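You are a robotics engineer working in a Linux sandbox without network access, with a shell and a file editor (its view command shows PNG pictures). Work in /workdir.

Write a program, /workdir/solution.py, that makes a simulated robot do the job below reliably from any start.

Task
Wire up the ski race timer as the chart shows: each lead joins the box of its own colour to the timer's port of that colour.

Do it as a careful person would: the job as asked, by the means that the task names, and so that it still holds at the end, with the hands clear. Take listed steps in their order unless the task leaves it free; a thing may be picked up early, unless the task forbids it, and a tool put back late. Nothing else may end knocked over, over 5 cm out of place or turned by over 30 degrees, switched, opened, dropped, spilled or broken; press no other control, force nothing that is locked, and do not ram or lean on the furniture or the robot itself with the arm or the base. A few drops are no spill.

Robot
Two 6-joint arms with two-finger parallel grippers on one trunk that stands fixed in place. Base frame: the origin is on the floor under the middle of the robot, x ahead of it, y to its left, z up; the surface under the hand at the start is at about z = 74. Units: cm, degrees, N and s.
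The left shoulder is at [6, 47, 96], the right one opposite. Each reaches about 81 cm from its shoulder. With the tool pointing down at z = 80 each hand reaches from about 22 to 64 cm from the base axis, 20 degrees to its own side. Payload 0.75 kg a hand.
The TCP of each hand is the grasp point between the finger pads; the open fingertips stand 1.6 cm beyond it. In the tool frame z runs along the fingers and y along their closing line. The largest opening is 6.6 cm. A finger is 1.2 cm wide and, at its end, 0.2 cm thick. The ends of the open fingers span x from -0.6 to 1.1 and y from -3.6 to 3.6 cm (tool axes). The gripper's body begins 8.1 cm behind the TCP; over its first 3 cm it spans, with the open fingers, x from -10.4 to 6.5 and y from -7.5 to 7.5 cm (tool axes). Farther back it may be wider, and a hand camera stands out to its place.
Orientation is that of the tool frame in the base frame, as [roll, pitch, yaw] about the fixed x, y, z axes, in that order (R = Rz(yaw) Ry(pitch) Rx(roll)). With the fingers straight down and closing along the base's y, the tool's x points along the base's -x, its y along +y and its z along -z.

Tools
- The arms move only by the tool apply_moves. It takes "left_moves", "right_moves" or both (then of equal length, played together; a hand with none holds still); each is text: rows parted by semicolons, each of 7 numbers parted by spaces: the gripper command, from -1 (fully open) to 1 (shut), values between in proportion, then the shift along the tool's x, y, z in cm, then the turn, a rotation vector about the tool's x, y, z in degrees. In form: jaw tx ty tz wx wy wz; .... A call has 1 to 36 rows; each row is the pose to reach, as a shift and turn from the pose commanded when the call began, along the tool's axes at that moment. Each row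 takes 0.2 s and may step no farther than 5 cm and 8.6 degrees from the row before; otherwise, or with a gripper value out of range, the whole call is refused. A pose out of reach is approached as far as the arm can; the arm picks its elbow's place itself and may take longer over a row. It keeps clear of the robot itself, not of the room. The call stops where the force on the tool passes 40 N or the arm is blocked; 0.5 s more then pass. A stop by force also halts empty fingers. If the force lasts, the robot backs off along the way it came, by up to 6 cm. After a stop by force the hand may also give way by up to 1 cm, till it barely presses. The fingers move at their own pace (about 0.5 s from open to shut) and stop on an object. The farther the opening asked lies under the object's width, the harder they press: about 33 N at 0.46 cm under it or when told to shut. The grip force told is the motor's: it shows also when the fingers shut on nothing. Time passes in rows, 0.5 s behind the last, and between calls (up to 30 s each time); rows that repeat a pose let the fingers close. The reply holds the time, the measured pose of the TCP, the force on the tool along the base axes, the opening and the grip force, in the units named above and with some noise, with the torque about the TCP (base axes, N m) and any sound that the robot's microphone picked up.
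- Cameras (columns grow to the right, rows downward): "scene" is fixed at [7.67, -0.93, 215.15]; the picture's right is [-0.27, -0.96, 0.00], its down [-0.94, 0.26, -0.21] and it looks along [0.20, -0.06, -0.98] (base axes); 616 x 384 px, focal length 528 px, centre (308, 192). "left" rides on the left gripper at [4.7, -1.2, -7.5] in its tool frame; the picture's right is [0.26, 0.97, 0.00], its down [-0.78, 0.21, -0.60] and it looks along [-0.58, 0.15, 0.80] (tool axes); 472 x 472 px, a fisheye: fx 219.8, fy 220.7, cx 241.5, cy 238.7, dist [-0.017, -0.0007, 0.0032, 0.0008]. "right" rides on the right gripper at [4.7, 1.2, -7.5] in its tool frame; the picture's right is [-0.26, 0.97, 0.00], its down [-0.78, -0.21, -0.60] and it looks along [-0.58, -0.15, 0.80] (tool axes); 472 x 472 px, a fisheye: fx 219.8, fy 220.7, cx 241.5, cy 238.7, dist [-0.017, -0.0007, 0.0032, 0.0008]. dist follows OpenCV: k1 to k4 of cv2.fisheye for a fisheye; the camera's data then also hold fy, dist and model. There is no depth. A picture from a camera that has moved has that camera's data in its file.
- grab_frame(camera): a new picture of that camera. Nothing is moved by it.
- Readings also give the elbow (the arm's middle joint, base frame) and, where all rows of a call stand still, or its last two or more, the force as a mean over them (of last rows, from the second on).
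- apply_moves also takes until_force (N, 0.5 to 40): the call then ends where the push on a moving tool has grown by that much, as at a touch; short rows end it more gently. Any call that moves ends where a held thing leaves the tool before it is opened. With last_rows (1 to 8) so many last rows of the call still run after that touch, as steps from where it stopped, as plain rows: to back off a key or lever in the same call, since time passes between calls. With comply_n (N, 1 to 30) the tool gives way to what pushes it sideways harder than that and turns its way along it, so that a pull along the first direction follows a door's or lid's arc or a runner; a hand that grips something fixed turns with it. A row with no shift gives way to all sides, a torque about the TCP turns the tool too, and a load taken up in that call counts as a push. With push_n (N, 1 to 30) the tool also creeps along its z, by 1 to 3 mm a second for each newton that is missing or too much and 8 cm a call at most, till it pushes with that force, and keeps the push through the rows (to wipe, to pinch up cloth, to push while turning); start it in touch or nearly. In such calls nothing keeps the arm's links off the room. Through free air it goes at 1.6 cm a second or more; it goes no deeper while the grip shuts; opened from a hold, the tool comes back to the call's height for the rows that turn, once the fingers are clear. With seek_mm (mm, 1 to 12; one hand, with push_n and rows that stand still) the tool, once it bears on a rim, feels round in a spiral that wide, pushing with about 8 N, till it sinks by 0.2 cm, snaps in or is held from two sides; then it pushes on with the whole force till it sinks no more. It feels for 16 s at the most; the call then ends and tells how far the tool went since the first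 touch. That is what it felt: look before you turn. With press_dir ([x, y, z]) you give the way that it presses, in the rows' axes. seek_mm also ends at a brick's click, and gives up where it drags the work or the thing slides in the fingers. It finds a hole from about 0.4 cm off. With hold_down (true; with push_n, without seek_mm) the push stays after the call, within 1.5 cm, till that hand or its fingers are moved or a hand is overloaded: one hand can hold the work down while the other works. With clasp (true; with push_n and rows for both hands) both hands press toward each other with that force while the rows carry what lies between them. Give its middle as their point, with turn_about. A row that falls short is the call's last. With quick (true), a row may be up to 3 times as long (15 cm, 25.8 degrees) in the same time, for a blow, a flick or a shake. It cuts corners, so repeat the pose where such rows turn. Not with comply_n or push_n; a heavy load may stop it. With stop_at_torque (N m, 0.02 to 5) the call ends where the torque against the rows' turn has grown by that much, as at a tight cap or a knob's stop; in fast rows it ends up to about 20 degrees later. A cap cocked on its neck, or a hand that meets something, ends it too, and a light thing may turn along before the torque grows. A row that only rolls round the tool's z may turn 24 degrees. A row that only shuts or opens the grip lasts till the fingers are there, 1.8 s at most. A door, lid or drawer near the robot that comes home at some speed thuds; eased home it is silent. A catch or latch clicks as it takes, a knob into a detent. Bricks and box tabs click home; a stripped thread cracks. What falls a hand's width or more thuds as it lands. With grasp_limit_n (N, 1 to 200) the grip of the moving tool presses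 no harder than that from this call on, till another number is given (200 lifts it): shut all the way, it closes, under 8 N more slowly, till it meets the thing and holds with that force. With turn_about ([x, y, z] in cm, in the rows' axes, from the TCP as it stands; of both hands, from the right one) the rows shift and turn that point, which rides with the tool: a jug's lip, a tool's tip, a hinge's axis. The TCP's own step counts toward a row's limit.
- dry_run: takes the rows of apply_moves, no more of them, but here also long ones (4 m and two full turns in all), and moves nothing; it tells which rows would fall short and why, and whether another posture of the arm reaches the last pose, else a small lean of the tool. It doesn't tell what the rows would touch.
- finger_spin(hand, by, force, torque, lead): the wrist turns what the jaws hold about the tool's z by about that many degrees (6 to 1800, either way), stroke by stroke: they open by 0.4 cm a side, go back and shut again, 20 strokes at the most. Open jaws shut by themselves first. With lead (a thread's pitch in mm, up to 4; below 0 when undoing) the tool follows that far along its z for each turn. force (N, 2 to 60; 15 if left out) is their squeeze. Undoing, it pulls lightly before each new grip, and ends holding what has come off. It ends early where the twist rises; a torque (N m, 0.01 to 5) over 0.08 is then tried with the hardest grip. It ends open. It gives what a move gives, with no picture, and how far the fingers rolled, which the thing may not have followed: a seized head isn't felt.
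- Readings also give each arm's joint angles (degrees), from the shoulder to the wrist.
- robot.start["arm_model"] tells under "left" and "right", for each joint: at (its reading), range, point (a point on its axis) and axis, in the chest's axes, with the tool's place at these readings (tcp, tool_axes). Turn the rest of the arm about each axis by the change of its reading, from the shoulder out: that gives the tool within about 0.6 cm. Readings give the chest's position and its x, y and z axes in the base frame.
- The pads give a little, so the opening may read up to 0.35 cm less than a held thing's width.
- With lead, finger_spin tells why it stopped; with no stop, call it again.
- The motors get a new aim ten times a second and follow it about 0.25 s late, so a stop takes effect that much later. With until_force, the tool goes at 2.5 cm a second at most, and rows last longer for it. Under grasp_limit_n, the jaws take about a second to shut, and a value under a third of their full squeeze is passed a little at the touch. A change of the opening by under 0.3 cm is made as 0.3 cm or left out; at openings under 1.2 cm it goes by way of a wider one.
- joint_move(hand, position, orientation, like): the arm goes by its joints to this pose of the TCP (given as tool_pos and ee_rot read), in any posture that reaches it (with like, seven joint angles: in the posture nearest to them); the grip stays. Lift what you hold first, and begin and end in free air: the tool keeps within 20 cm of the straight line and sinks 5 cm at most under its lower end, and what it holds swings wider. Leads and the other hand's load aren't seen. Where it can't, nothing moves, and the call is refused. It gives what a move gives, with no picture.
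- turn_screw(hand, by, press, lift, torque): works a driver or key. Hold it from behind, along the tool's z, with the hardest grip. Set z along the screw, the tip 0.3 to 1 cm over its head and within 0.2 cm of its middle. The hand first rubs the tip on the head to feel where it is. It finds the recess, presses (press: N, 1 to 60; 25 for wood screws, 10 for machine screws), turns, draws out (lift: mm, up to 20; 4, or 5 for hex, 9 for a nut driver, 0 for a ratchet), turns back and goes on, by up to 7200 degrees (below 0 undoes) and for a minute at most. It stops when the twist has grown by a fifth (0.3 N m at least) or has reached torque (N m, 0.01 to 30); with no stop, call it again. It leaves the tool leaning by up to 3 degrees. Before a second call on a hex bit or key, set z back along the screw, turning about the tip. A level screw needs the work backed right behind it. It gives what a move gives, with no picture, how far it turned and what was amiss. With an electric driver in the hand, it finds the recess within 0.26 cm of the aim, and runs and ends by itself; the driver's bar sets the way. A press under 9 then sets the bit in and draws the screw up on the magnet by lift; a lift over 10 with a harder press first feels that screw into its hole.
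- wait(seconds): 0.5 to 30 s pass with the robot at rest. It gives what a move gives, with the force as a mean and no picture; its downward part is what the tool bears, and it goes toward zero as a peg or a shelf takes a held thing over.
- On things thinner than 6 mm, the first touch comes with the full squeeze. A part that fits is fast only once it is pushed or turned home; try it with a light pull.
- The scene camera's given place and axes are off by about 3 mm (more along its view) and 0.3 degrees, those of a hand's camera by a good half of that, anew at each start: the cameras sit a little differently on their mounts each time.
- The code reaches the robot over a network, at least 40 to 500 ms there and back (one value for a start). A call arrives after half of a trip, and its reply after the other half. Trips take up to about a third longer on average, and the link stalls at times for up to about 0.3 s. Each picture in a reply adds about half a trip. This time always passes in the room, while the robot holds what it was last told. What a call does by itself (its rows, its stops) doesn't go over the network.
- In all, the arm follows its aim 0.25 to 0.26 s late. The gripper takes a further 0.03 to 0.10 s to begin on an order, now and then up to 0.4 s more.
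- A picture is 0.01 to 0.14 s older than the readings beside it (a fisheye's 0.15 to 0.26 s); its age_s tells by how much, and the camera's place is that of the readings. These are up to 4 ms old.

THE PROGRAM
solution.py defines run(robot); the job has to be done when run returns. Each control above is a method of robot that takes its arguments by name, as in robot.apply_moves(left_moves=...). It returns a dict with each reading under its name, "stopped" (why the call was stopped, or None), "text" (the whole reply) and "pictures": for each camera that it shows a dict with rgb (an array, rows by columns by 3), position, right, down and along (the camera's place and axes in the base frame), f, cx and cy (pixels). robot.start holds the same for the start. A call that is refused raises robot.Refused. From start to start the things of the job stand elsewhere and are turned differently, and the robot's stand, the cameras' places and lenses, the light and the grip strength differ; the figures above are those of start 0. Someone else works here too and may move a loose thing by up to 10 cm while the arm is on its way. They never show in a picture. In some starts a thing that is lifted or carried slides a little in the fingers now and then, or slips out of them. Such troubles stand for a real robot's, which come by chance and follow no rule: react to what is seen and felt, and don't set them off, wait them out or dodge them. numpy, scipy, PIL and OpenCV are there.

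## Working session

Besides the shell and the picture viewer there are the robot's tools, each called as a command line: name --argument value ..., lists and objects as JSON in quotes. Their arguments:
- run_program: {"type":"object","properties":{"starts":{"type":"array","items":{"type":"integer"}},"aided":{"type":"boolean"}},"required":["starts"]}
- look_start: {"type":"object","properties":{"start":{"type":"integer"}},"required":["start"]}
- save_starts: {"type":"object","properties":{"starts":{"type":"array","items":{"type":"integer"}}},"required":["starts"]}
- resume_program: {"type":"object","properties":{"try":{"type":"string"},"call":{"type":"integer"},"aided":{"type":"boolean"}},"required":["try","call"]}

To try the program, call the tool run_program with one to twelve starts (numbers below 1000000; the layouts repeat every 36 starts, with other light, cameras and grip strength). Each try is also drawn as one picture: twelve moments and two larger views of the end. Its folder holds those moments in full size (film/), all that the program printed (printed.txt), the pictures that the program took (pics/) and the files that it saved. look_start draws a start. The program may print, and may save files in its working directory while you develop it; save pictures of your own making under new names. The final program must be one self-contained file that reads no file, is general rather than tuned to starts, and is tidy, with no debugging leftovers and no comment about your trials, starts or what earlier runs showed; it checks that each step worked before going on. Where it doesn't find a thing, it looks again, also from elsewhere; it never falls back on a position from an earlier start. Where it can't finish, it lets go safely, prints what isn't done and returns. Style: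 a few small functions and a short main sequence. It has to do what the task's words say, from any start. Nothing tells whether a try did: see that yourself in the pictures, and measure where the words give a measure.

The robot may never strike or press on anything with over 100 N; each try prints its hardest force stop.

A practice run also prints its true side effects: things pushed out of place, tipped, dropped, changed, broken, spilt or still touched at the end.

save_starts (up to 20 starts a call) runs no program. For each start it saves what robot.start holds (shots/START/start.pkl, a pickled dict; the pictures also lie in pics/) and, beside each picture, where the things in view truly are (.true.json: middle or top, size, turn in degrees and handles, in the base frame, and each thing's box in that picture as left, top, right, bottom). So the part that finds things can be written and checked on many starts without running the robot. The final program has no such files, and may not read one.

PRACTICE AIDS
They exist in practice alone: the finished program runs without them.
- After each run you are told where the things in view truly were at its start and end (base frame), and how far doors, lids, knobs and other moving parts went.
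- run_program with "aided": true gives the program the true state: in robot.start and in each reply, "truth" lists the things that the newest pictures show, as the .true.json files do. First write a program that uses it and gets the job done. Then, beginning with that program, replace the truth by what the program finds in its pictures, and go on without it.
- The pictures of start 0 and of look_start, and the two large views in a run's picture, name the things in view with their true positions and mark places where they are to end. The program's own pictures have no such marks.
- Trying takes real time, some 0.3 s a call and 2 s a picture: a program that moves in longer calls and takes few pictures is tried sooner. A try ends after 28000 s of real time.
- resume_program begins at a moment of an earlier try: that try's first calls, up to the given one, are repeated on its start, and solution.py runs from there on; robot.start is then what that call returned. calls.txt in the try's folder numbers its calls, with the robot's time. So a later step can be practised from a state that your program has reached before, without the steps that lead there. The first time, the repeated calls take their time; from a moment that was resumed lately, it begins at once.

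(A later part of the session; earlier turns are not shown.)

```bash
cd /workdir; wc -l src/*.py; cat src/10_base.py src/20_view.py src/30_arm.py
```

```text
   93 src/10_base.py
   72 src/20_view.py
  160 src/30_arm.py
   69 src/40_cal.py
  122 src/50_find.py
  224 src/60_plan.py
  259 src/70_act.py
   91 src/80_main.py
   57 src/99_dev.py
 1147 total
"""Wire up the ski race timer: each lead joins the box of its colour to the timer's port of that colour.

Lengths are in cm, angles in degrees, poses are 4 x 4 matrices in the base frame. A plug's pose has its
origin in the middle of the coloured body and its x axis along the pin; a socket's x axis points into it.
"""
import collections
import contextlib
import functools
import itertools

import cv2
import numpy as np
from numpy.linalg import inv, norm, solve
from scipy.ndimage import gaussian_filter, map_coordinates
from scipy.optimize import minimize
from scipy.spatial.transform import Rotation
from scipy.stats import siegelslopes

COLOURS = ("green", "red", "yellow", "blue")
HUES = np.array([(-0.7, 1, -0.3), (1, -0.6, -0.4), (0.6, 0.4, -1), (-0.7, -0.3, 1)]) * [[1.6], [0.85], [0.75], [0.8]]
TABLE, EDGE = 74.0, 21.3                         # the table's height, until it is measured, and its near edge
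SOCKET_HEIGHT, DISC = 4.5, 1.45                  # a socket over the table, the radius of the disc round it
RADIUS, HALF, BOOT, PIN = 0.725, 1.5, 1.045, 3.0  # a plug: its body's radius and half length, boot and pin
OPEN, AJAR = 6.6, 2.5                            # openings of the fingers
LEAN = 30                                        # of the fingers, out of the vertical toward a held plug's pin
JOINTS = [0, 1, 3, 4, 5, 6]                      # the joints that move, among the seven that are read
STIFFNESS = np.array([2.4, 4.5, 4.5, 1.4, 3, 1])  # of these joints, N m for a degree


class Trouble(Exception):
    """A step did not work."""


class Absent(Trouble):
    """A thing is not where it was seen."""


class Covered(Trouble):
    """A cord lies across a plug."""


# ---------------------------------------------------------------- geometry

def twist(shift, turn=(0, 0, 0)):
    matrix = np.eye(4)
    matrix[:3, :3] = cv2.Rodrigues(np.radians(np.asarray(turn, float)))[0]
    matrix[:3, 3] = shift
    return matrix


def pose(position=(0, 0, 0), yaw=0.0, pitch=0.0, roll=0.0):
    """A pose whose x axis is turned left by yaw and up by pitch, and rolled about itself."""
    return twist(position, (0, 0, yaw)) @ twist(0, (0, -pitch, 0)) @ twist(0, (roll, 0, 0))


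def tool_pose(position=(0, 0, 0), yaw=0.0, lean=0.0, roll=0.0):
    """The tool with its camera facing yaw and its fingers leaning that way out of the vertical."""
    return pose(position, yaw, roll=roll) @ pose(pitch=lean) @ np.diag([-1.0, 1, -1, 1])


def turn_of(matrix):
    return Rotation.from_matrix(matrix[:3, :3]).as_rotvec(degrees=True)


def yaw_of(matrix):
    return np.degrees(np.arctan2(matrix[1, 0], matrix[0, 0]))


def distance(one, other):
    return norm((one - other)[:3, 3])


def apply(matrix, points):
    return np.asarray(points) @ matrix[:3, :3].T + matrix[:3, 3]


def grid(*ranges):
    return np.squeeze(np.stack(np.meshgrid(*ranges, indexing="ij"), -1))


def between(start, end):
    """Poses from start to end, without the start, no farther apart than a row may step."""
    shift, turn = end[:3, 3] - start[:3, 3], turn_of(inv(start) @ end)
    count = int(max(norm(shift) / 4.5, norm(turn) / 8)) + 1
    return [twist(shift * k / count) @ start @ twist(0, turn * k / count) for k in range(1, count + 1)]


def climb(score, steps):
    """The values near zero that give the highest score, searched with these first steps."""
    simplex = np.r_[np.zeros((1, len(steps))), np.eye(len(steps))]
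    options = {"initial_simplex": simplex, "xatol": 0.02, "fatol": 1.0}
    return minimize(lambda x: -score(x * steps), simplex[0], method="Nelder-Mead", options=options).x * steps


# ---------------------------------------------------------------- pictures

class View:
    """A hand camera's picture, with the posture it was taken in."""

    def __init__(self, arm, picture):
        self.arm, self.rgb, self.angles = arm, picture["rgb"], arm.angles()
        self.read = twist(picture["position"], turn_of(np.c_[picture["right"], picture["down"], picture["along"]]))
        self.centre = np.array([picture["cx"], picture["cy"]])
        self.focal = np.array([picture["f"], picture["fy"]])
        self.lens = [*picture["dist"][::-1], 1]
        self.pose = self.corrected(arm.error)

    def corrected(self, error):
        """The camera's pose, given the errors of the joints' readings and of the camera's mount."""
        change = self.arm.forward(self.angles + error[:6])[0] @ inv(self.arm.forward(self.angles)[0])
        return change @ self.read @ twist(error[6:9], error[9:])

    def pixels(self, points):
        local = apply(inv(self.pose), points)
        radius = np.hypot(local[..., 0], local[..., 1]) + 1e-9
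        angle = np.arctan2(radius, local[..., 2])
        return self.centre + self.focal * local[..., :2] * (angle * np.polyval(self.lens, angle ** 2) / radius)[..., None]

    def rays(self, pixels):
        """Directions in the camera's own axes."""
        flat = (pixels - self.centre) / self.focal
        angle = radius = norm(flat, axis=-1) + 1e-9
        for _ in range(6):
            angle = radius / np.polyval(self.lens, angle ** 2)
        return np.concatenate([flat * (np.sin(angle) / radius)[..., None], np.cos(angle)[..., None]], -1)

    def sample(self, image, points):
        """What an image of this view holds at a grid of points in the room."""
        return cv2.remap(image, self.pixels(points).astype(np.float32), None, cv2.INTER_LINEAR)

    def soft(self):
        return cv2.GaussianBlur(self.rgb.astype(np.float32), (0, 0), 0.7)

    def tints(self):
        """How strongly each pixel shows each of the colours, and, in a last layer, how dark it is."""
        light = cv2.medianBlur(self.rgb, 71)[..., 1:2] / self.arm.white[1]
        r, g, b = np.moveaxis(self.soft / self.arm.white / light.clip(0.7, 1.1), 2, 0)
        return np.dstack([5.5 * (g - np.maximum(r, b)), 2 * (r - np.maximum(g, b)) - 0.1, 2.3 * (np.minimum(r, g) - 1.15 * b),
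                          2.2 * (b - np.maximum(r, g)), 1.5 - 2.2 * np.max([r, g, b], axis=0)]).clip(0, 1).astype(np.float32)

    def across(self, image, curves, reach):
        """By how much an image changes from the right to the left of curves in the room."""
        pixels = self.pixels(curves)
        along = np.gradient(pixels, axis=-2)
        normal = reach * along[..., ::-1] * (1, -1) / norm(along, axis=-1, keepdims=True)
        where = np.moveaxis(np.array([pixels + normal, pixels - normal])[..., ::-1], -1, 0)
        left, right = np.stack([map_coordinates(layer, where, order=1) for layer in np.moveaxis(image, 2, 0)], -1)
        return left - right

    def sharpness(self, curves, reach):
        """How well curves in the room lie on edges of the picture."""
        return np.sqrt(norm(self.across(self.soft, curves, reach), axis=-1) + 3).mean()


def mosaic(views, points, normal):
    """The tints of a plane, given as a grid of points, put together from the views that see it best."""
    total, weights = 0, 1e-12
    for view in views:
        ray = view.pose[:3, 3] - points
        weight = view.sample(view.arm.unhidden, points) * np.maximum(ray @ normal, 0) / norm(ray, axis=-1) ** 4
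        total, weights = total + view.sample(view.tints, points) * weight[..., None], weights + weight
    return (total / weights[..., None]).astype(np.float32)


# ---------------------------------------------------------------- the arms

class Arm:
    """One arm. It is given true poses and works out the commands that take it there."""

    def __init__(self, robot, hand):
        model, chest = robot.start["arm_model"][hand], np.array(robot.start["chest position"])
        self.robot, self.hand, self.reply = robot, hand, robot.start
        self.side = 1 if hand == "left" else -1
        self.zero, self.limits = np.array(model["at"])[JOINTS], np.array(model["range"])[JOINTS]
        self.points, self.axes = np.array(model["point"])[JOINTS] + chest, np.array(model["axis"])[JOINTS]
        self.axes /= norm(self.axes, axis=1, keepdims=True)
        self.rest = twist(model["tcp"] + chest, turn_of(np.array(model["tool_axes"]).T))
        self.error = np.zeros(12)                # of the six joints' readings, then of the camera's mount
        self.trail = np.zeros((2, 6))            # how far each joint trails its aim, turning back and forward
        self.command, self.unhidden, self.white = self.reading(), None, None
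        self.opening, self.astray = OPEN, True   # astray: the commanded pose is known only roughly
        self.snaps = 0                           # how many have been heard

    def forward(self, angles):
        """The tool's pose at these joint angles, and its Jacobian."""
        matrix, axes, points = np.eye(4), [], []
        for axis, point, angle in zip(self.axes, self.points, angles - self.zero):
            axes.append(matrix[:3, :3] @ axis)
            points.append(apply(matrix, point))
            matrix = matrix @ twist(point, axis * angle) @ twist(-point)
        matrix = matrix @ self.rest
        return matrix, np.r_[np.cross(axes, matrix[:3, 3] - points).T, np.transpose(axes)]

    def inverse(self, target, angles):
        """The joint angles for a pose, searched from the given ones; None if it is out of reach."""
        for _ in range(30):
            matrix, jacobian = self.forward(angles)
            miss = np.r_[target[:3, 3] - matrix[:3, 3], np.radians(turn_of(target @ inv(matrix)))]
            step = np.degrees(solve(jacobian, miss))
            angles = angles + step / max(1, abs(step).max() / 40)
            if abs(step).max() < 0.02:
                return angles
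        return None

    def posture(self, target, spare=4):
        """The joint readings for a true pose, elbow and wrist bent with degrees to spare; None if there are none."""
        wrist = apply(target @ inv(self.rest), self.points[4]) - self.points[1]
        if norm(wrist) > 59.1 - 0.15 * spare:
            return None
        heading = -np.degrees(np.arctan2(wrist[1], wrist[0]))
        angles = self.inverse(target, np.array([heading, 15, 100, 0, 55, heading + yaw_of(-target)]))
        if angles is None:
            return None
        if angles[4] < 0:
            angles += (0, 0, 0, 180, -2 * angles[4], 180)
        angles = (angles + 180) % 360 - 180 - self.error[:6]
        free = np.min([angles - self.limits[:, 0], self.limits[:, 1] - angles]) > 2 + spare
        return angles if free and angles[4] > 10 + spare and abs(angles[3]) < 156 - 4 * spare else None

    def reach(self, target):
        angles = self.posture(target, spare=0)
        if angles is None:
            raise Trouble(f"the {self.hand} arm cannot reach a pose")
        return angles

    def reading(self):
        turn = Rotation.from_euler("xyz", self.reply[self.hand + "_ee_rot"], degrees=True)
        return twist(self.reply[self.hand + "_tool_pos"], turn.as_rotvec(degrees=True))

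    def angles(self):
        coarse = np.array(self.reply[self.hand + "_joint angles"])[JOINTS]
        fine = self.inverse(self.reading(), coarse)
        return coarse if fine is None or abs(fine - coarse).max() > 2 else fine

    def pose(self):
        return self.forward(self.angles() + self.error[:6])[0]

    def width(self):
        return self.reply[self.hand + "_width"]

    def look(self):
        return View(self, self.robot.grab_frame(camera=self.hand)["pictures"][self.hand])

    def play(self, aims):
        """Send joint aims as rows, and tell whether they all ran."""
        commands = [self.command]
        for aim in aims:
            commands += between(commands[-1], self.forward(aim)[0])
        for first in range(1, len(commands), 36):
            steps = [inv(self.command) @ command for command in commands[first:first + 36]]
            rows = [(1 - 2 * self.opening / OPEN, *step[:3, 3], *turn_of(step)) for step in steps]
            text = ";".join(" ".join(f"{value:.4f}" for value in row) for row in rows)
            self.reply = self.robot.apply_moves(**{self.hand + "_moves": text})
            self.command = self.command @ steps[-1]
            self.snaps += "snap" in self.reply["text"]
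            if self.reply["stopped"] or "out of reach" in self.reply["text"]:
                self.command, self.astray = self.forward(self.angles() + self.trail.mean(0))[0], True
                return False
        return True

    def jump(self, target):
        """Go to a pose in free air, whatever was commanded before."""
        angles = self.reach(target)
        command = self.forward(angles)[0]
        turn = Rotation.from_matrix(command[:3, :3]).as_euler("xyz", degrees=True)
        try:
            self.reply = self.robot.joint_move(hand=self.hand, position=command[:3, 3].tolist(),
                                               orientation=turn.tolist(), like=np.insert(angles, 2, 0).tolist())
            self.command, self.astray = command, False
        except self.robot.Refused:
            self.move(target)

    def way(self, start, end, step):
        """Joint angles from one posture to another that take the TCP along a straight line."""
        first, last = self.forward(start)[0][:3, 3], self.forward(end)[0][:3, 3]
        count = int(max(norm(last - first) / step, abs(end - start).max() / (2.2 * step))) + 1
        for part in np.arange(1, count + 1) / count:
            angles = start + part * (end - start)
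            for _ in range(4):
                matrix, jacobian = self.forward(angles)
                angles[:3] += np.degrees(solve(jacobian[:3, :3], first + part * (last - first) - matrix[:3, 3]))
            yield angles

    def lag(self):
        angles = self.angles()
        aim = self.inverse(self.command, angles)
        return np.zeros(6) if aim is None else aim - angles

    def move(self, *targets, step=3.0, learn=True):
        """Go through poses, aiming each joint ahead by as much as it has been seen to trail."""
        path, aims, lag = [self.angles()], [], self.lag()
        for target in targets:
            for angles in self.way(path[-1], self.reach(target), step):
                turn = angles - path[-1]
                lag = np.where(abs(turn) > 0.1, np.where(turn > 0, self.trail[1], self.trail[0]), lag)
                path.append(angles)
                aims.append(angles + lag)
        if not self.play(aims + aims[-1:]):
            raise Trouble(f"the {self.hand} arm did not get to its goal")
        if learn and not self.astray:
            moved = (self.angles() - path[max(len(path) - 3, 0)]) * np.sign(turn)
            for joint in np.nonzero((moved > 0.15) & (abs(turn) > 0.1))[0]:
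                side = int(turn[joint] > 0)
                self.trail[side, joint] += 0.7 * (self.lag()[joint].clip(-3.5, 1.5) - self.trail[side, joint])

    def press(self, target, axes, forces, rolls=0):
        """Press at a pose with one force after another: each soft joint is aimed ahead by what its share takes."""
        angles = self.reach(target)
        jacobian = self.forward(angles)[1]
        onward = solve(jacobian, np.r_[axes[:3, 0], 0, 0, 0]) > 0
        leads = np.array(forces) @ axes[:3, :3].T @ jacobian[:3] / 100 / STIFFNESS
        leads *= min(1, 7 / abs(leads).max())
        leads[:, 5] += rolls
        self.play(angles + np.where(onward, self.trail[1], self.trail[0]) + leads)

    def relax(self):
        """Stay, but stop pressing on anything."""
        self.play([self.angles() + self.trail.mean(0)] * 2)

    def grip(self, opening):
        self.opening = opening
        self.play([self.angles() + self.lag()] * 3)
```

```bash
cd /workdir; cat src/40_cal.py src/50_find.py
```

```text
# ---------------------------------------------------------------- calibration

SURVEY = (  # x, y, z, yaw, lean and roll of the left hand; the right one mirrors them
    (36, 20, 99, 0, 0, 0), (36, 18, 94, -80, 25, 0), (37, 14, 92, -45, 35, 12), (38, 8, 92, -10, 30, -12),
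    (34, 4, 88, 0, 30, 0), (33, 14, 88, 15, 25, 15), (35, 24, 88, -20, 22, -10), (33, 33, 90, 10, 10, 0),
    (36, 38, 94, -35, 25, 10), (34, 30, 100, -15, 15, 0))
PARK = (31, 38, 101, 0, 0, 0)


def station(arm, x, y, z, yaw, lean, roll):
    return tool_pose((x, arm.side * y, z), arm.side * yaw, lean, arm.side * roll)


def survey(arm, attempt):
    """Take pictures from many postures; learn from them what the gripper hides and what white looks like."""
    views = []
    for place in SURVEY:
        arm.move(twist((-attempt, 0, 1.5 * attempt)) @ station(arm, *place))
        views.append(arm.look())
    arm.move(station(arm, *PARK))
    brightness = np.percentile([view.soft.max(2) for view in views], 80, axis=0)
    arm.unhidden = cv2.erode((brightness > 0.5 * np.percentile(brightness, 85)).astype(np.uint8), np.ones((9, 9)))
    table = grid(np.arange(24, 42, 0.5), np.arange(-35, 35, 0.5), TABLE)
    seen = [view.sample(view.rgb, table)[view.sample(arm.unhidden, table) > 0] for view in views]
    arm.white = np.median(np.concatenate(seen), axis=0)
    return views


def matches(views):
    """Rays to the same details of the room in pairs of views: indices i, j and rays a, b."""
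    sift, found, pairs = cv2.SIFT_create(1200, contrastThreshold=0.012), [], []
    for view in views:
        points, codes = sift.detectAndCompute(cv2.cvtColor(view.rgb, cv2.COLOR_RGB2GRAY), view.arm.unhidden)
        found.append((view.rays(np.array([p.pt for p in points]) - 0.25), np.sqrt(codes / codes.sum(1, keepdims=True))))
    for i, j in itertools.combinations(range(len(views)), 2):
        likeness = found[i][1] @ found[j][1].T
        best, (second, first) = likeness.argmax(1), np.partition(likeness, -2, 1)[:, -2:].T
        sure = np.nonzero((likeness.argmax(0)[best] == np.arange(len(best))) & (1 - first < 0.55 * (1 - second)))[0]
        if len(sure) >= 15:
            pairs += [(i, j, found[i][0][k], found[j][0][best[k]]) for k in sure[:150]]
    return [np.array(column) for column in zip(*pairs)]


def calibrate(arms, views):
    """Find the errors of joint readings and camera mounts that make matching rays meet."""
    i, j, a, b = matches(views)

    def misses(errors):
        cameras = np.array([view.corrected(errors.reshape(2, 12)[arms.index(view.arm)]) for view in views])
        ray_a, ray_b = np.einsum("nij,nj->ni", cameras[i, :3, :3], a), np.einsum("nij,nj->ni", cameras[j, :3, :3], b)
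        base = cameras[i, :3, 3] - cameras[j, :3, 3]
        normal_a, normal_b = np.cross(base, ray_a), np.cross(base, ray_b)
        return views[0].focal[0] * (normal_a * ray_b).sum(1) / np.sqrt((normal_a ** 2 + normal_b ** 2).sum(1) + 1e-6)

    errors, spread = np.zeros(24), np.tile([1.2, 0.6, 0.6, 2, 2, 2] + [0.2] * 6, 2)
    for tolerance in (15, 15, 10, 6, 4, 2, 1, 1, 0.6, 0.6, 0.6, 0.6):
        miss = misses(errors)
        weight = 1 / np.hypot(1, miss / tolerance) / max(tolerance, 1)
        slope = np.array([(misses(errors + 1e-4 * unit) - miss) / 1e-4 * weight for unit in np.eye(24)])
        errors -= solve(slope @ slope.T + np.diag(spread ** -2.0), slope @ (miss * weight) + errors / spread ** 2)
    dbg("quality", np.mean(abs(miss) < 1))
    if np.mean(abs(miss) < 1) < 0.25:
        raise Trouble("the pictures do not agree with each other")
    for arm, error in zip(arms, errors.reshape(2, 12)):
        arm.error = error
    for view in views:
        view.pose = view.corrected(view.arm.error)


# ---------------------------------------------------------------- finding sockets and plugs

def rim(socket):
    """The edge of the disc round a socket."""
    angle = np.linspace(0, 2 * np.pi, 36, endpoint=False)
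    return apply(socket, DISC * np.c_[0 * angle, np.cos(angle), np.sin(angle)])


def fit_socket(views, socket, depth=True):
    """Shift a socket's pose till its disc lies on the edges in the pictures."""
    for reach in (2, 1):
        def score(shift):
            return sum(view.sharpness(rim(socket @ twist(shift * (depth, 1, 1))), reach) for view in views)
        socket = socket @ twist(climb(score, np.full(3, 0.06 * reach)) * (depth, 1, 1))
    return socket


def facing(views, socket):
    """The views that show a socket's disc largest."""
    clear = [view for view in views if view.sample(view.arm.unhidden, rim(socket)[None]).all()]
    return sorted(clear, key=lambda view: -np.ptp(view.pixels(rim(socket)), axis=0).prod())[:8]


def find_sockets(views):
    """For each colour the poses of the timer's port (a coloured disc) and of the box's socket (a dark one)."""
    xs, ys, zs = np.arange(38, 62, 0.5), np.arange(-56, 56, 0.25), TABLE + np.arange(1, 8.5, 0.25)
    radius = norm(grid(*[np.arange(-2.25, 2.3, 0.25)] * 2), axis=-1)
    disc, ring = (radius > 0.4) & (radius < 1.3), (radius > 1.6) & (radius < 2.2)
    kernel = disc / disc.sum() - ring / ring.sum()
    scores = np.array([cv2.filter2D(mosaic(views, grid(x, ys, zs), (-1, 0, 0)), -1, kernel)[:, 8:-8] for x in xs])
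    sockets = {}
    for (layer, colour), (kind, sign) in itertools.product(enumerate(COLOURS), (("port", 1), ("box", -1))):
        i, j, k = np.unravel_index(np.argmax(sign * scores[..., layer]), scores.shape[:3])
        socket = pose((xs[i], ys[j], zs[k + 8]))
        sockets[colour, kind] = fit_socket(facing(views, socket), socket)
    return lined_up(views, sockets)


def lined_up(views, sockets):
    """The sockets, turned to face out of their row; one that is found a little off the row is fitted again in it."""
    xs, ys, zs = np.transpose([socket[:3, 3] for socket in sockets.values()])
    slope, offset = siegelslopes(xs, ys)
    for key, x, y, z in zip(sockets, xs, ys, zs):
        in_row = pose((offset + slope * y, y, np.median(zs)), -np.degrees(slope))
        sockets[key], off = pose((x, y, z), yaw_of(in_row)), norm(in_row[:3, 3] - (x, y, z))
        if off > 3:
            raise Trouble(f"the socket of the {key[0]} {key[1]} is not found")
        if off > 0.35:
            sockets[key] = fit_socket(facing(views, in_row), in_row, depth=False)
    return sockets


def patch(layer, yaw, back, front, right, left):
    """For each 0.2 cm cell of a map, the mean over a rectangle given in the axes of a plug lying there."""
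    along, aside, _ = np.moveaxis(apply(pose(yaw=-yaw), grid(*[np.arange(-25, 26) * 0.2] * 2, 0)), 2, 0)
    inside = (along > back) & (along < front) & (aside > right) & (aside < left)
    return cv2.filter2D(layer, -1, inside / inside.sum(), borderType=cv2.BORDER_CONSTANT)


def find_plugs(tints, points, colour):
    """The likeliest plugs of a colour in a map of the table, as scores from 0 to 1 and poses."""
    tint, dark, scores = tints[..., COLOURS.index(colour)], tints[..., -1], []
    for yaw in range(0, 360, 10):
        body = np.minimum(patch(tint, yaw, -1.3, 1.3, 0.1, 0.65), patch(tint, yaw, -1.3, 1.3, -0.65, -0.1))
        flank = np.minimum(patch(tint, yaw, -1.3, 1.3, 0.95, 1.5), patch(tint, yaw, -1.3, 1.3, -1.5, -0.95))
        boot, cord = patch(dark - tint / 2, yaw, -2.4, -1.65, -0.35, 0.35), patch(tint, yaw, -4.2, -2.8, -0.4, 0.4)
        pin = patch(dark / 2 + tint, yaw, 1.8, 4, -0.4, 0.4)
        scores.append((body - flank).clip(0) * (0.8 + 0.5 * (boot + cord - pin)))
    best, yaws, plugs = np.max(scores, axis=0), 10 * np.argmax(scores, axis=0), []
    for _ in range(4):
        cell = np.unravel_index(best.argmax(), best.shape)
        plugs.append((best[cell], pose(points[cell], yaws[cell])))
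        local = apply(inv(plugs[-1][1]), points)
        best[np.hypot(local[..., 0] / 3.2, local[..., 1] / 1.4) < 1] = 0
    return plugs


def beside(tints, points, plug, back, front):
    """How clearly a map shows a cord close beside a plug, between two places along the plug."""
    along, aside, _ = np.moveaxis(apply(inv(plug), points), 2, 0)
    return tints[(along > back) & (along < front) & (abs(abs(aside) - 1.25) < 0.2), :-1].max(initial=0)


def find_cords(tints, points, colour):
    """Poses along the cords of a colour in a map of the table, where they run straight with nothing beside them."""
    tint, clutter, scores = tints[..., COLOURS.index(colour)], tints[..., :-1].max(2), []
    for yaw in range(0, 180, 10):
        core = np.minimum(patch(tint, yaw, -1.5, 0, -0.25, 0.25), patch(tint, yaw, 0, 1.5, -0.25, 0.25))
        scores.append(core - 2 * (patch(clutter, yaw, -1.2, 1.2, 0.65, 1.8) + patch(clutter, yaw, -1.2, 1.2, -1.8, -0.65)))
    best, yaws, cords = np.max(scores, axis=0), 10 * np.argmax(scores, axis=0), []
    while best.max() > 0.08:
        cell = np.unravel_index(best.argmax(), best.shape)
        cords.append(pose(points[cell], yaws[cell]))
        best[norm(points - points[cell], axis=-1) < 1.5] = 0
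    return cords


def outline(view, plug):
    """The edges of a plug's coloured parts as a view from behind sees them, each with the colour on its left."""
    eye, part = apply(inv(plug), view.pose[:3, 3]), np.linspace(-1, 1, 9)
    up, side = np.arctan2(eye[2], eye[1]), np.arccos(RADIUS / max(norm(eye[1:]), RADIUS))
    end, edge = HALF - 0.04, RADIUS - 0.02
    curves = [(1.3 * part, RADIUS, side), (-1.3 * part, RADIUS, -side), (end, edge, -1.2 * part),
              (-end, edge, 2.0 - 0.3 * part), (-end, edge, -2.0 - 0.3 * part),
              (-HALF, 0.43, 1.5 * part), (-HALF - BOOT, 0.26, -0.9 * part)]
    return apply(plug, [np.stack(np.broadcast_arrays(x, r * np.cos(up + a), r * np.sin(up + a)), -1) for x, r, a in curves])


def fit_plug(view, plug, colour, freedom):
    """Move a plug's pose till its outline fits a picture; freedom is the spread of x, y, z, yaw and pitch."""
    image = (view.soft / view.arm.white @ HUES[COLOURS.index(colour)])[..., None]

    def score(change, reach):
        edges = view.across(image, outline(view, plug @ pose(change[:3], *change[3:])), reach)
        return np.sqrt(np.maximum(edges + 0.01, 0)).mean() - 0.002 * norm(change / freedom) ** 2

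    tries = np.random.default_rng(0).normal(size=(500, 5)) * freedom * np.linspace(0, 1, 500)[:, None]
    change = max(tries, key=lambda change: score(change, 5))
    for reach in (4, 2, 1):
        change = change + climb(lambda step: score(change + step, reach), reach * np.array([0.04, 0.03, 0.03, 0.6, 0.8]))
    return plug @ pose(change[:3], *change[3:]), score(change, 2)
```

```bash
cd /workdir; cat src/60_plan.py src/80_main.py src/99_dev.py build.sh
```

```text
# ---------------------------------------------------------------- planning

EDGES = (  # of one side of the gripper with its fingers ajar, in the tool's axes; the first is the fingertip's
    ((-0.5, 1.45, 1.5), (0.95, 1.45, 1.5)), ((-0.5, 1.45, 1.5), (-2.8, 3.7, -4.5)), ((0.95, 1.45, 1.5), (2.8, 3.7, -4.5)),
    ((-3, 7.5, -8), (2.5, 7.5, -8)), ((-3, 0, -8), (-3, 7.5, -8)), ((2.5, 0, -8), (2.5, 7.5, -8)),
    ((-10.4, 2.4, -10), (-3, 2.4, -12)), ((6.5, 2.4, -8.2), (5, 2.4, -7.3)), ((3.5, 3, -10), (3.5, 3, -22)))
GRIPPER = np.concatenate([np.linspace(*edge, 8) * (1, side, 1) for edge in EDGES for side in (1, -1)])
STYLES = sorted(itertools.product((LEAN, 10, -10), (0, 12, -12, 24, -24), (0, 180)), key=lambda s: abs(s[1]) + s[2] / 10)
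BEST_STYLE = (LEAN, 0, 0)                        # lean, roll and yaw of the tool on a plug that is to be plugged in
CORD_STYLES = list(itertools.product((10, -10, LEAN), (0,), (0, 180)))

# An arm takes a plug and lays it on a spot or, with no spot, plugs it in. Given a cord, it takes the lead there instead.
Step = collections.namedtuple("Step", "arm colour plug style spot cord", defaults=(None, None))


class Bench:
    """The table with its row of boxes, and what is known of the plugs."""

    def __init__(self, sockets):
        self.sockets, self.row = sockets, sockets[COLOURS[0], "port"]
        self.height = np.mean([socket[2, 3] for socket in sockets.values()]) - SOCKET_HEIGHT
        self.front = min(socket[0, 3] for socket in sockets.values())
        self.filled = {}                         # for each socket with a plug in it, whether that is fast
        self.misses = []                         # colour, place and kind of trouble of what could not be taken
        self.laid = []                           # colours and places of plugs that were laid down
        self.table = None                        # the newest map of the whole table

    def map(self, views, xs, ys):
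        """The tints at the height of lying plugs, and the points that they belong to."""
        points = grid(np.arange(*xs, 0.2), np.arange(*ys, 0.2), self.height + RADIUS)
        on_table = (apply(inv(self.row), points)[..., :1] < -0.5) & (points[..., :1] > EDGE)
        tints = mosaic(views, points, (0, 0, 1))
        tints[..., :-1] -= cv2.medianBlur((255 * tints[..., :-1]).astype(np.uint8), 41) / 255
        return tints.clip(0) * on_table, points

    def map_round(self, view, place):
        x, y, _ = place[:3, 3]
        return self.map([view], (x - 8, x + 8), (y - 8, y + 8))

    def missed(self, colour, place):
        """The kinds of trouble that were met at a place."""
        return [kind for name, where, kind in self.misses if name == colour and distance(where, place) < 2]

    def just_laid(self, colour, plug):
        return any(name == colour and distance(where, plug) < 4 for name, where in self.laid[-1:])

    def loose(self, colour, least, near=None):
        """The plugs of a colour that lie on the table, or on the strip of it that leads to a socket."""
        strip = slice(None) if near is None else abs(self.table[1][0, :, 1] - self.sockets[near][1, 3]) < 11
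        found = find_plugs(*[layers[:, strip] for layers in self.table], colour)
        found = [(score - 0.2 * self.missed(colour, plug).count(Absent), plug) for score, plug in found]
        found = [(score, plug) for score, plug in found if score > least and not self.is_plugged(colour, plug)]
        found = sorted(found, key=lambda item: -item[0])[:2 - self.ends_in(colour)]
        return [plug for score, plug in found if score > min(found[0][0] - 0.3, 0.45)]

    def cords(self, colour):
        """Poses along a lead's cord, but for the stretch that hangs from a socket."""
        sockets = [self.sockets[key][1, 3] for key in self.filled if key[0] == colour]
        return [cord for cord in find_cords(*self.table, colour)
                if cord[0, 3] < self.front - 12 or all(abs(cord[1, 3] - y) > 4.5 for y in sockets)]

    def strays(self, colour):
        """Places where a cord goes out of sight: in between the boxes or over the table's edge."""
        cords = [cord[:2, 3] for cord in self.cords(colour) if abs(cord[0, 0]) > 0.5]
        return ([self.lying(self.front, y, 0) for x, y in cords if x > self.front - 3]
                + [self.lying(EDGE - 1, y, 180) for x, y in cords if x < EDGE + 3])

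    def ends_in(self, colour):
        return sum(name == colour for name, _ in self.filled)

    def in_the_way(self, plug, key):
        """Whether a plug lies where it could not be taken once this socket is filled."""
        x, y, _ = (inv(self.sockets[key]) @ plug)[:3, 3]
        return x > -8 and abs(y) < 5.5

    def is_plugged(self, colour, plug):
        """Whether this is how a plug that sits in a socket shows in the map."""
        places = [inv(self.sockets[key]) @ plug for key in self.filled if key[0] == colour]
        return any(place[0, 3] > -3 and abs(place[1, 3]) < 4 and abs(place[0, 0]) > 0.9 for place in places)

    def spots(self):
        """A grid of x, y and yaw for laying plugs down."""
        return grid(np.arange(EDGE + 7, self.front - 9, 2), np.arange(-40, 41, 2), np.arange(-105, 106, 15))

    @functools.cache
    def ease(self, arm):
        """For each spot, how likely an arm can grasp a plug laid there, which may spring round a little."""
        reached = [self.can_grasp(arm, self.lying(*spot)) for spot in self.spots.reshape(-1, 3)]
        reached = np.reshape(reached, self.spots.shape[:3]).astype(float)
        return reached * gaussian_filter(reached, (0.7, 1.2, 1.5), mode="nearest")

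    def lying(self, x, y, yaw):
        return pose((x, y, self.height + RADIUS), yaw)

    def clearance(self, tool):
        """How far the gripper stays from the boxes, from plugs that are in and from the robot's stand."""
        points = apply(tool, GRIPPER)
        height, before = points[:, 2] - self.height, -apply(inv(self.row), points)[:, 0]
        tall = np.any([abs(points[:, 1] - self.sockets[c, "box"][1, 3]) < 8.5 for c in ("green", "yellow", "blue")], axis=0)
        gaps = [np.maximum(before - 2 * tall * (height > 7), height - 11 - 5.5 * tall), np.maximum(points[:, 0] - 18, height - 10)]
        for key in self.filled:
            local = apply(inv(self.sockets[key]), points)
            gaps.append(np.maximum(-local[:, 0] - 4, norm(local[:, 1:], axis=1) - RADIUS))
        return np.min(gaps)

    def can_grasp(self, arm, plug, style=BEST_STYLE, spare=4):
        tool = grasp(plug, style)
        return (all(self.clearance(raised(tool, by)) > 0.3 + spare / 8 for by in (0, 2, 4))
                and all(arm.posture(raised(tool, by), spare) is not None for by in (13, 0, 7)))


def raised(tool, by):
    return twist((0, 0, by)) @ tool


def grasp(plug, style):
    """The tool's pose round a lying plug, its fingertips on the table."""
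    lean, roll, yaw = style
    tool = tool_pose(plug[:3, 3], yaw_of(plug) + yaw, lean, roll)
    too_low = plug[2, 3] - RADIUS - apply(tool, GRIPPER[:16])[:, 2].min()
    return tool @ twist((0, 0, too_low / tool[2, 2]))


HELD = inv(grasp(pose(), BEST_STYLE))            # where a plug is meant to lie in the hand


def offered(socket, held, depth, left=0.0, up=0.0, pitch=0.0):
    """The tool's pose that holds the pin's tip this deep in a socket."""
    return socket @ pose((depth - HALF - PIN, left, up), pitch=pitch) @ inv(held)


STAND_OFF = (-6.5, 0, 2, -12)                    # depth, left, up and pitch from where plug and socket are measured


def rolled(arm, socket):
    """The socket's pose, rolled about its axis so that this arm can work it; None if it cannot."""
    for roll in (0, 8, -8, 16, -16, 24, -24):
        turned = socket @ pose(roll=roll * arm.side)
        postures = [arm.posture(offered(turned, HELD, *place)) for place in ((PIN + 0.5,), (0,), (-3, 0, 1), STAND_OFF)]
        if all(angles is not None for angles in postures) and np.ptp(postures, axis=0).max() < 75:
            return turned
    return None


def able(arms, socket):
    """The arms that can work a socket, the one that does it with less roll first."""
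    return sorted((arm for arm in arms if rolled(arm, socket) is not None), key=lambda arm: abs(rolled(arm, socket)[2, 1]))


def free_spots(bench, takers, colour, plug):
    """Poses to lay a plug down in for a taker, the best first; a lead with no end in must not trail to the edge."""
    (tints, points), (x, y, yaw) = bench.table, np.moveaxis(bench.spots, -1, 0)
    clutter = tints[..., :-1].max(2) * (norm(points - plug[:3, 3], axis=-1) > 2)
    covers = [patch(clutter, turn, -2, 2, -2.5, 2.5) + patch(clutter, turn, -4.9, 4.9, -2, 2) for turn in yaw[0, 0]]
    cells = [np.indices(x.shape)[2], (x - points[0, 0, 0]) / 0.2, (y - points[0, 0, 1]) / 0.2]
    ease, turn = np.max([bench.ease(arm) for arm in takers], axis=0), abs((yaw - yaw_of(plug) + 180) % 360 - 180)
    cost = map_coordinates(covers, cells, order=0) + 0.004 * np.hypot(x - plug[0, 3], y - plug[1, 3]) + 0.0008 * turn
    cost += 0.002 * abs(y - bench.sockets[colour, "port"][1, 3]) - 0.25 * ease
    cost += sum(0.04 * (np.hypot(x - where[0, 3], y - where[1, 3]) < 4.5) for name, where in bench.laid if name == colour)
    if not bench.ends_in(colour):
        cost += 0.015 * (EDGE + 11 + 25 * np.cos(np.radians(yaw)) - x).clip(0) + 0.0015 * turn
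    return [bench.lying(*spot) for spot in bench.spots[ease > 0.5][np.argsort(cost[ease > 0.5])]]


def plan_relay(bench, arms, takers, colour, plug):
    """A step that lays a plug where one of the takers can grasp it; None if there is none."""
    grasps = [(arm, style) for style in STYLES for arm in sorted(arms, key=lambda arm: arm not in takers)
              if bench.can_grasp(arm, plug, style)]
    skip = len(bench.missed(colour, plug)) // 2 % max(len(grasps), 1)
    spots, grasps = free_spots(bench, takers, colour, plug), grasps[skip:] + grasps[:skip]
    for first, (arm, style) in itertools.product(range(0, len(spots), 25), grasps):
        for spot in spots[first:first + 25]:
            if bench.can_grasp(arm, spot, style):
                return Step(arm, colour, plug, style, spot)
    return None


def plan_tug(bench, arms, colour, plug):
    """A step that draws a plug, or the end of its cord that shows, to the open table by the cord; None if there is none."""
    middle = ((EDGE + bench.front) / 2, bench.sockets[colour, "port"][1, 3], 0)
    cords = [cord for cord in bench.cords(colour) if EDGE + 2 < cord[0, 3] < bench.front - 3 and 3.5 < distance(cord, plug) < 18]
    for cord in sorted(cords, key=lambda cord: distance(cord, plug) + 3 * len(bench.missed(colour, cord))):
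        away = (cord - plug)[:3, 3] / distance(cord, plug)
        shifts = sorted((8 * pose(yaw=yaw)[:3, 0] for yaw in range(0, 360, 30)),
                        key=lambda shift: abs(plug[:3, 3] + shift - middle) @ (0.7, 0.2, 0) - 0.8 * shift @ away)
        spots = [twist(shift) @ cord for shift in shifts[:3] if cord[0, 3] + shift[0] > EDGE + 2]
        if plug[0, 3] < EDGE:
            spots = [bench.lying(bench.front - 13, cord[1, 3] + turn / 6, yaw_of(cord) + turn) for turn in (60, -60, 30, -30)]
        for spot, style, arm in itertools.product(spots, CORD_STYLES, arms):
            if bench.can_grasp(arm, cord, style) and bench.can_grasp(arm, spot, style):
                return Step(arm, colour, plug, style, spot, cord)
    return None


def steps(bench, arms, key):
    """Steps toward filling a socket, the best first.

    Of two loose plugs the one nearer to the table's edge goes first, as its pull swings the other away from there.
    """
    for colour in COLOURS:
        for plug in bench.loose(colour, 0.6, key) if colour != key[0] else ():
            if bench.in_the_way(plug, key) and len(bench.missed(colour, plug)) < 3:
                yield plan_relay(bench, arms, arms, colour, plug)
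    colour, takers = key[0], able(arms, bench.sockets[key])
    plugs = sorted(bench.loose(colour, 0.3), key=lambda plug: (
        len(bench.missed(colour, plug)) // 4, not bench.just_laid(colour, plug), not bench.in_the_way(plug, key), plug[0, 3]))
    for plug in plugs:
        missed = bench.missed(colour, plug)
        if missed[-1:] == [Covered] or len(missed) in (3, 5):
            yield plan_tug(bench, arms, colour, plug)
        for arm in takers:
            if len(missed) < 2 and bench.can_grasp(arm, plug):
                yield Step(arm, colour, plug, BEST_STYLE)
        yield plan_relay(bench, arms, takers, colour, plug)
    for plug in sorted(plugs + bench.strays(colour), key=lambda plug: len(bench.missed(colour, plug)) // 2):
        yield plan_tug(bench, arms, colour, plug)


def plan(bench, arms, key):
    for step in filter(None, steps(bench, arms, key)):
        return step
    raise Trouble(f"no {key[0]} plug lies where it can be grasped")


# ---------------------------------------------------------------- the job

def transfer(arm, bench, key, colour, plug, style, spot):
    """Pick up a plug, and plug it in or lay it on a spot; if that fails, put it back."""
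    wary = Covered not in bench.missed(colour, plug)
    plug, near = look_closely(arm, bench, colour, plug, style)
    try:
        pick(arm, bench, plug, style, near, wary)
        if spot is None:
            plug_in(arm, bench, key)
        else:
            lay_down(arm, bench, grasp(spot, style))
            bench.laid.append((colour, spot))
    except Trouble:
        if holds(arm) and arm.pose()[2, 3] > bench.height + 2.5:
            lay_down(arm, bench, grasp(plug, style))
        raise


def take_step(bench, key, arm, colour, plug, style, spot, cord):
    try:
        if cord is None:
            transfer(arm, bench, key, colour, plug, style, spot)
        else:
            bench.misses += [(colour, cord, Trouble), (colour, plug, Trouble)]
            tug(arm, bench, colour, plug, style, spot, cord)
    except Trouble as trouble:
        if cord is None:
            bench.misses.append((colour, plug, type(trouble)))
        raise
    finally:
        withdraw(arm, bench)


def connect(arms, bench, key):
    """Get a loose plug of its colour into a socket."""
    failures = 0
    for _ in range(12):
        if key in bench.filled or failures > 6:
            return
        try:
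            look_around(arms, bench, failures)
            dbg("##", key, ncall(arms[0].robot), [(round(float(s), 2), *p[:2, 3].round(1).tolist(), round(yaw_of(p))) for s, p in find_plugs(*bench.table, key[0])], [a.hand for a in able(arms, bench.sockets[key])])
            step = plan(bench, arms, key)
            dbg("  plan", step.arm.hand, step.colour, step.plug[:2, 3], step.style, None if step.spot is None else (step.spot[:2, 3], round(yaw_of(step.spot))), "" if step.cord is None else ("TUG", step.cord[:2, 3]))
            take_step(bench, key, *step)
        except Trouble as trouble:
            dbg("  TROUBLE", trouble, ncall(arms[0].robot))
            failures += 1


def inspect(arms, bench, key):
    """Look whether a plug is still home; if it is not, push it home or lay it down before its socket."""
    arm = able(arms, bench.sockets[key])[0]
    socket = rolled(arm, bench.sockets[key])
    with contextlib.suppress(Trouble):
        over = offered(socket, HELD, PIN) @ twist((0, 0, -7))
        arm.move(raised(over, 6), over)
        if not secure(arm, bench, key, socket, bench.filled[key]):
            lay_down(arm, bench, grasp(bench.lying(bench.front - 14, socket[1, 3], 0), BEST_STYLE))
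    withdraw(arm, bench)


def explore(arms):
    """Calibrate the arms and find the sockets, looking again if that does not work."""
    for attempt in range(3):
        try:
            for arm in arms:
                park(arm)
            views = survey(arms[0], attempt) + survey(arms[1], attempt)
            calibrate(arms, views)
            return Bench(find_sockets(views))
        except Trouble as trouble:
            print(f"Looking again, as {trouble}.")
    return None


def run(robot):
    arms, keys = [Arm(robot, "left"), Arm(robot, "right")], list(itertools.product(COLOURS, ("port", "box")))
    bench, undone = explore(arms), keys
    dbg("cal", arms[0].error, arms[1].error, "height", bench.height, {k: s[:3, 3].round(2).tolist() for k, s in bench.sockets.items()})
    for _ in range(3):
        if bench and undone:
            for key in undone:
                connect(arms, bench, key)
            for key in list(bench.filled):
                inspect(arms, bench, key)
            undone = [key for key in keys if not bench.filled.get(key)]
    print("Not plugged in: " + ", ".join(map(" ".join, undone)) if undone else "All four leads are plugged in.")

# ======== development wrapper
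import pickle as _pk, time as _time, os as _os, traceback as _tb
np.set_printoptions(precision=2, suppress=True, linewidth=200)
_LOGF = None
def dbg(*a):
    if _LOGF: print(*a, file=_LOGF, flush=True)
class _Spy:
    def __init__(s, robot, replay=None):
        s.r = robot; s.Refused = robot.Refused; s.log = []; s.replay = replay
        s.start = replay[0] if replay else robot.start
    def __getattr__(s, name):
        def call(**kw):
            n = len(s.log)
            if s.replay and n < len(s.replay[1]):
                nm, k0, r = s.replay[1][n]
                if nm != name: dbg('REPLAY MISMATCH', n, nm, name)
            else:
                try: r = getattr(s.r, name)(**kw)
                except s.Refused as e:
                    dbg('REFUSED', name, e); s.log.append((name, kw, e)); raise
            s.log.append((name, kw, r))
            if isinstance(r, Exception): raise r
            if r.get('stopped'): dbg('  call', n + 1, name, 'stopped:', r['stopped'])
            return r
        return call
def ncall(robot): return len(robot.log)
_run = run
def run(robot):
    global _LOGF
    _LOGF = open('dbg.txt', 'w')
    replay = None
    if _REPLAY:
        st, lg = _load(_REPLAY[0]); replay = (st, lg[:_REPLAY[1]])
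    spy = _Spy(robot, replay); t = _time.time()
    try: _run(spy)
    except SystemExit: pass
    except Exception:
        dbg(_tb.format_exc()); raise
    finally:
        dbg('real time', round(_time.time() - t), 'calls', len(spy.log))
        _save(spy.start, spy.log)
def _pack(r):
    if not isinstance(r, dict): return str(r)
    return {**r, 'pictures': {k: {**p, 'rgb': cv2.imencode('.png', p['rgb'])[1]} for k, p in r.get('pictures', {}).items()}}
def _unpack(r):
    if not isinstance(r, dict): return r
    return {**r, 'pictures': {k: {**p, 'rgb': cv2.imdecode(p['rgb'], 1)} for k, p in r['pictures'].items()}}
def _save(start, log):
    items = [('start', {}, start)] + log
    for k in range(0, len(items), 250):
        _pk.dump([(a, b, _pack(c)) for a, b, c in items[k:k + 250]], open(f'log{k // 250}.pkl', 'wb'))
def _load(d):
    items, k = [], 0
    while _os.path.exists(f'{d}/log{k}.pkl'):
        items += [(a, b, _unpack(c)) for a, b, c in _pk.load(open(f'{d}/log{k}.pkl', 'rb'))]; k += 1
    return items[0][2], items[1:]
#!/bin/bash
# build.sh [replay-run call] : development build;  build.sh final : the final program
cd /workdir
if [ "$1" = final ]; then cat src/[1-8]*.py | grep -v '^ *dbg(' > solution.py; python3 -c "import solution"; exit; fi
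{ cat src/[1-8]*.py $EXTRA; if [ -n "$1" ]; then echo "_REPLAY=('$(ls -d /workdir/runs/$1*)',$2)"; else echo "_REPLAY=None"; fi; cat src/99_dev.py; } > solution.py
python3 -c "import solution"
```

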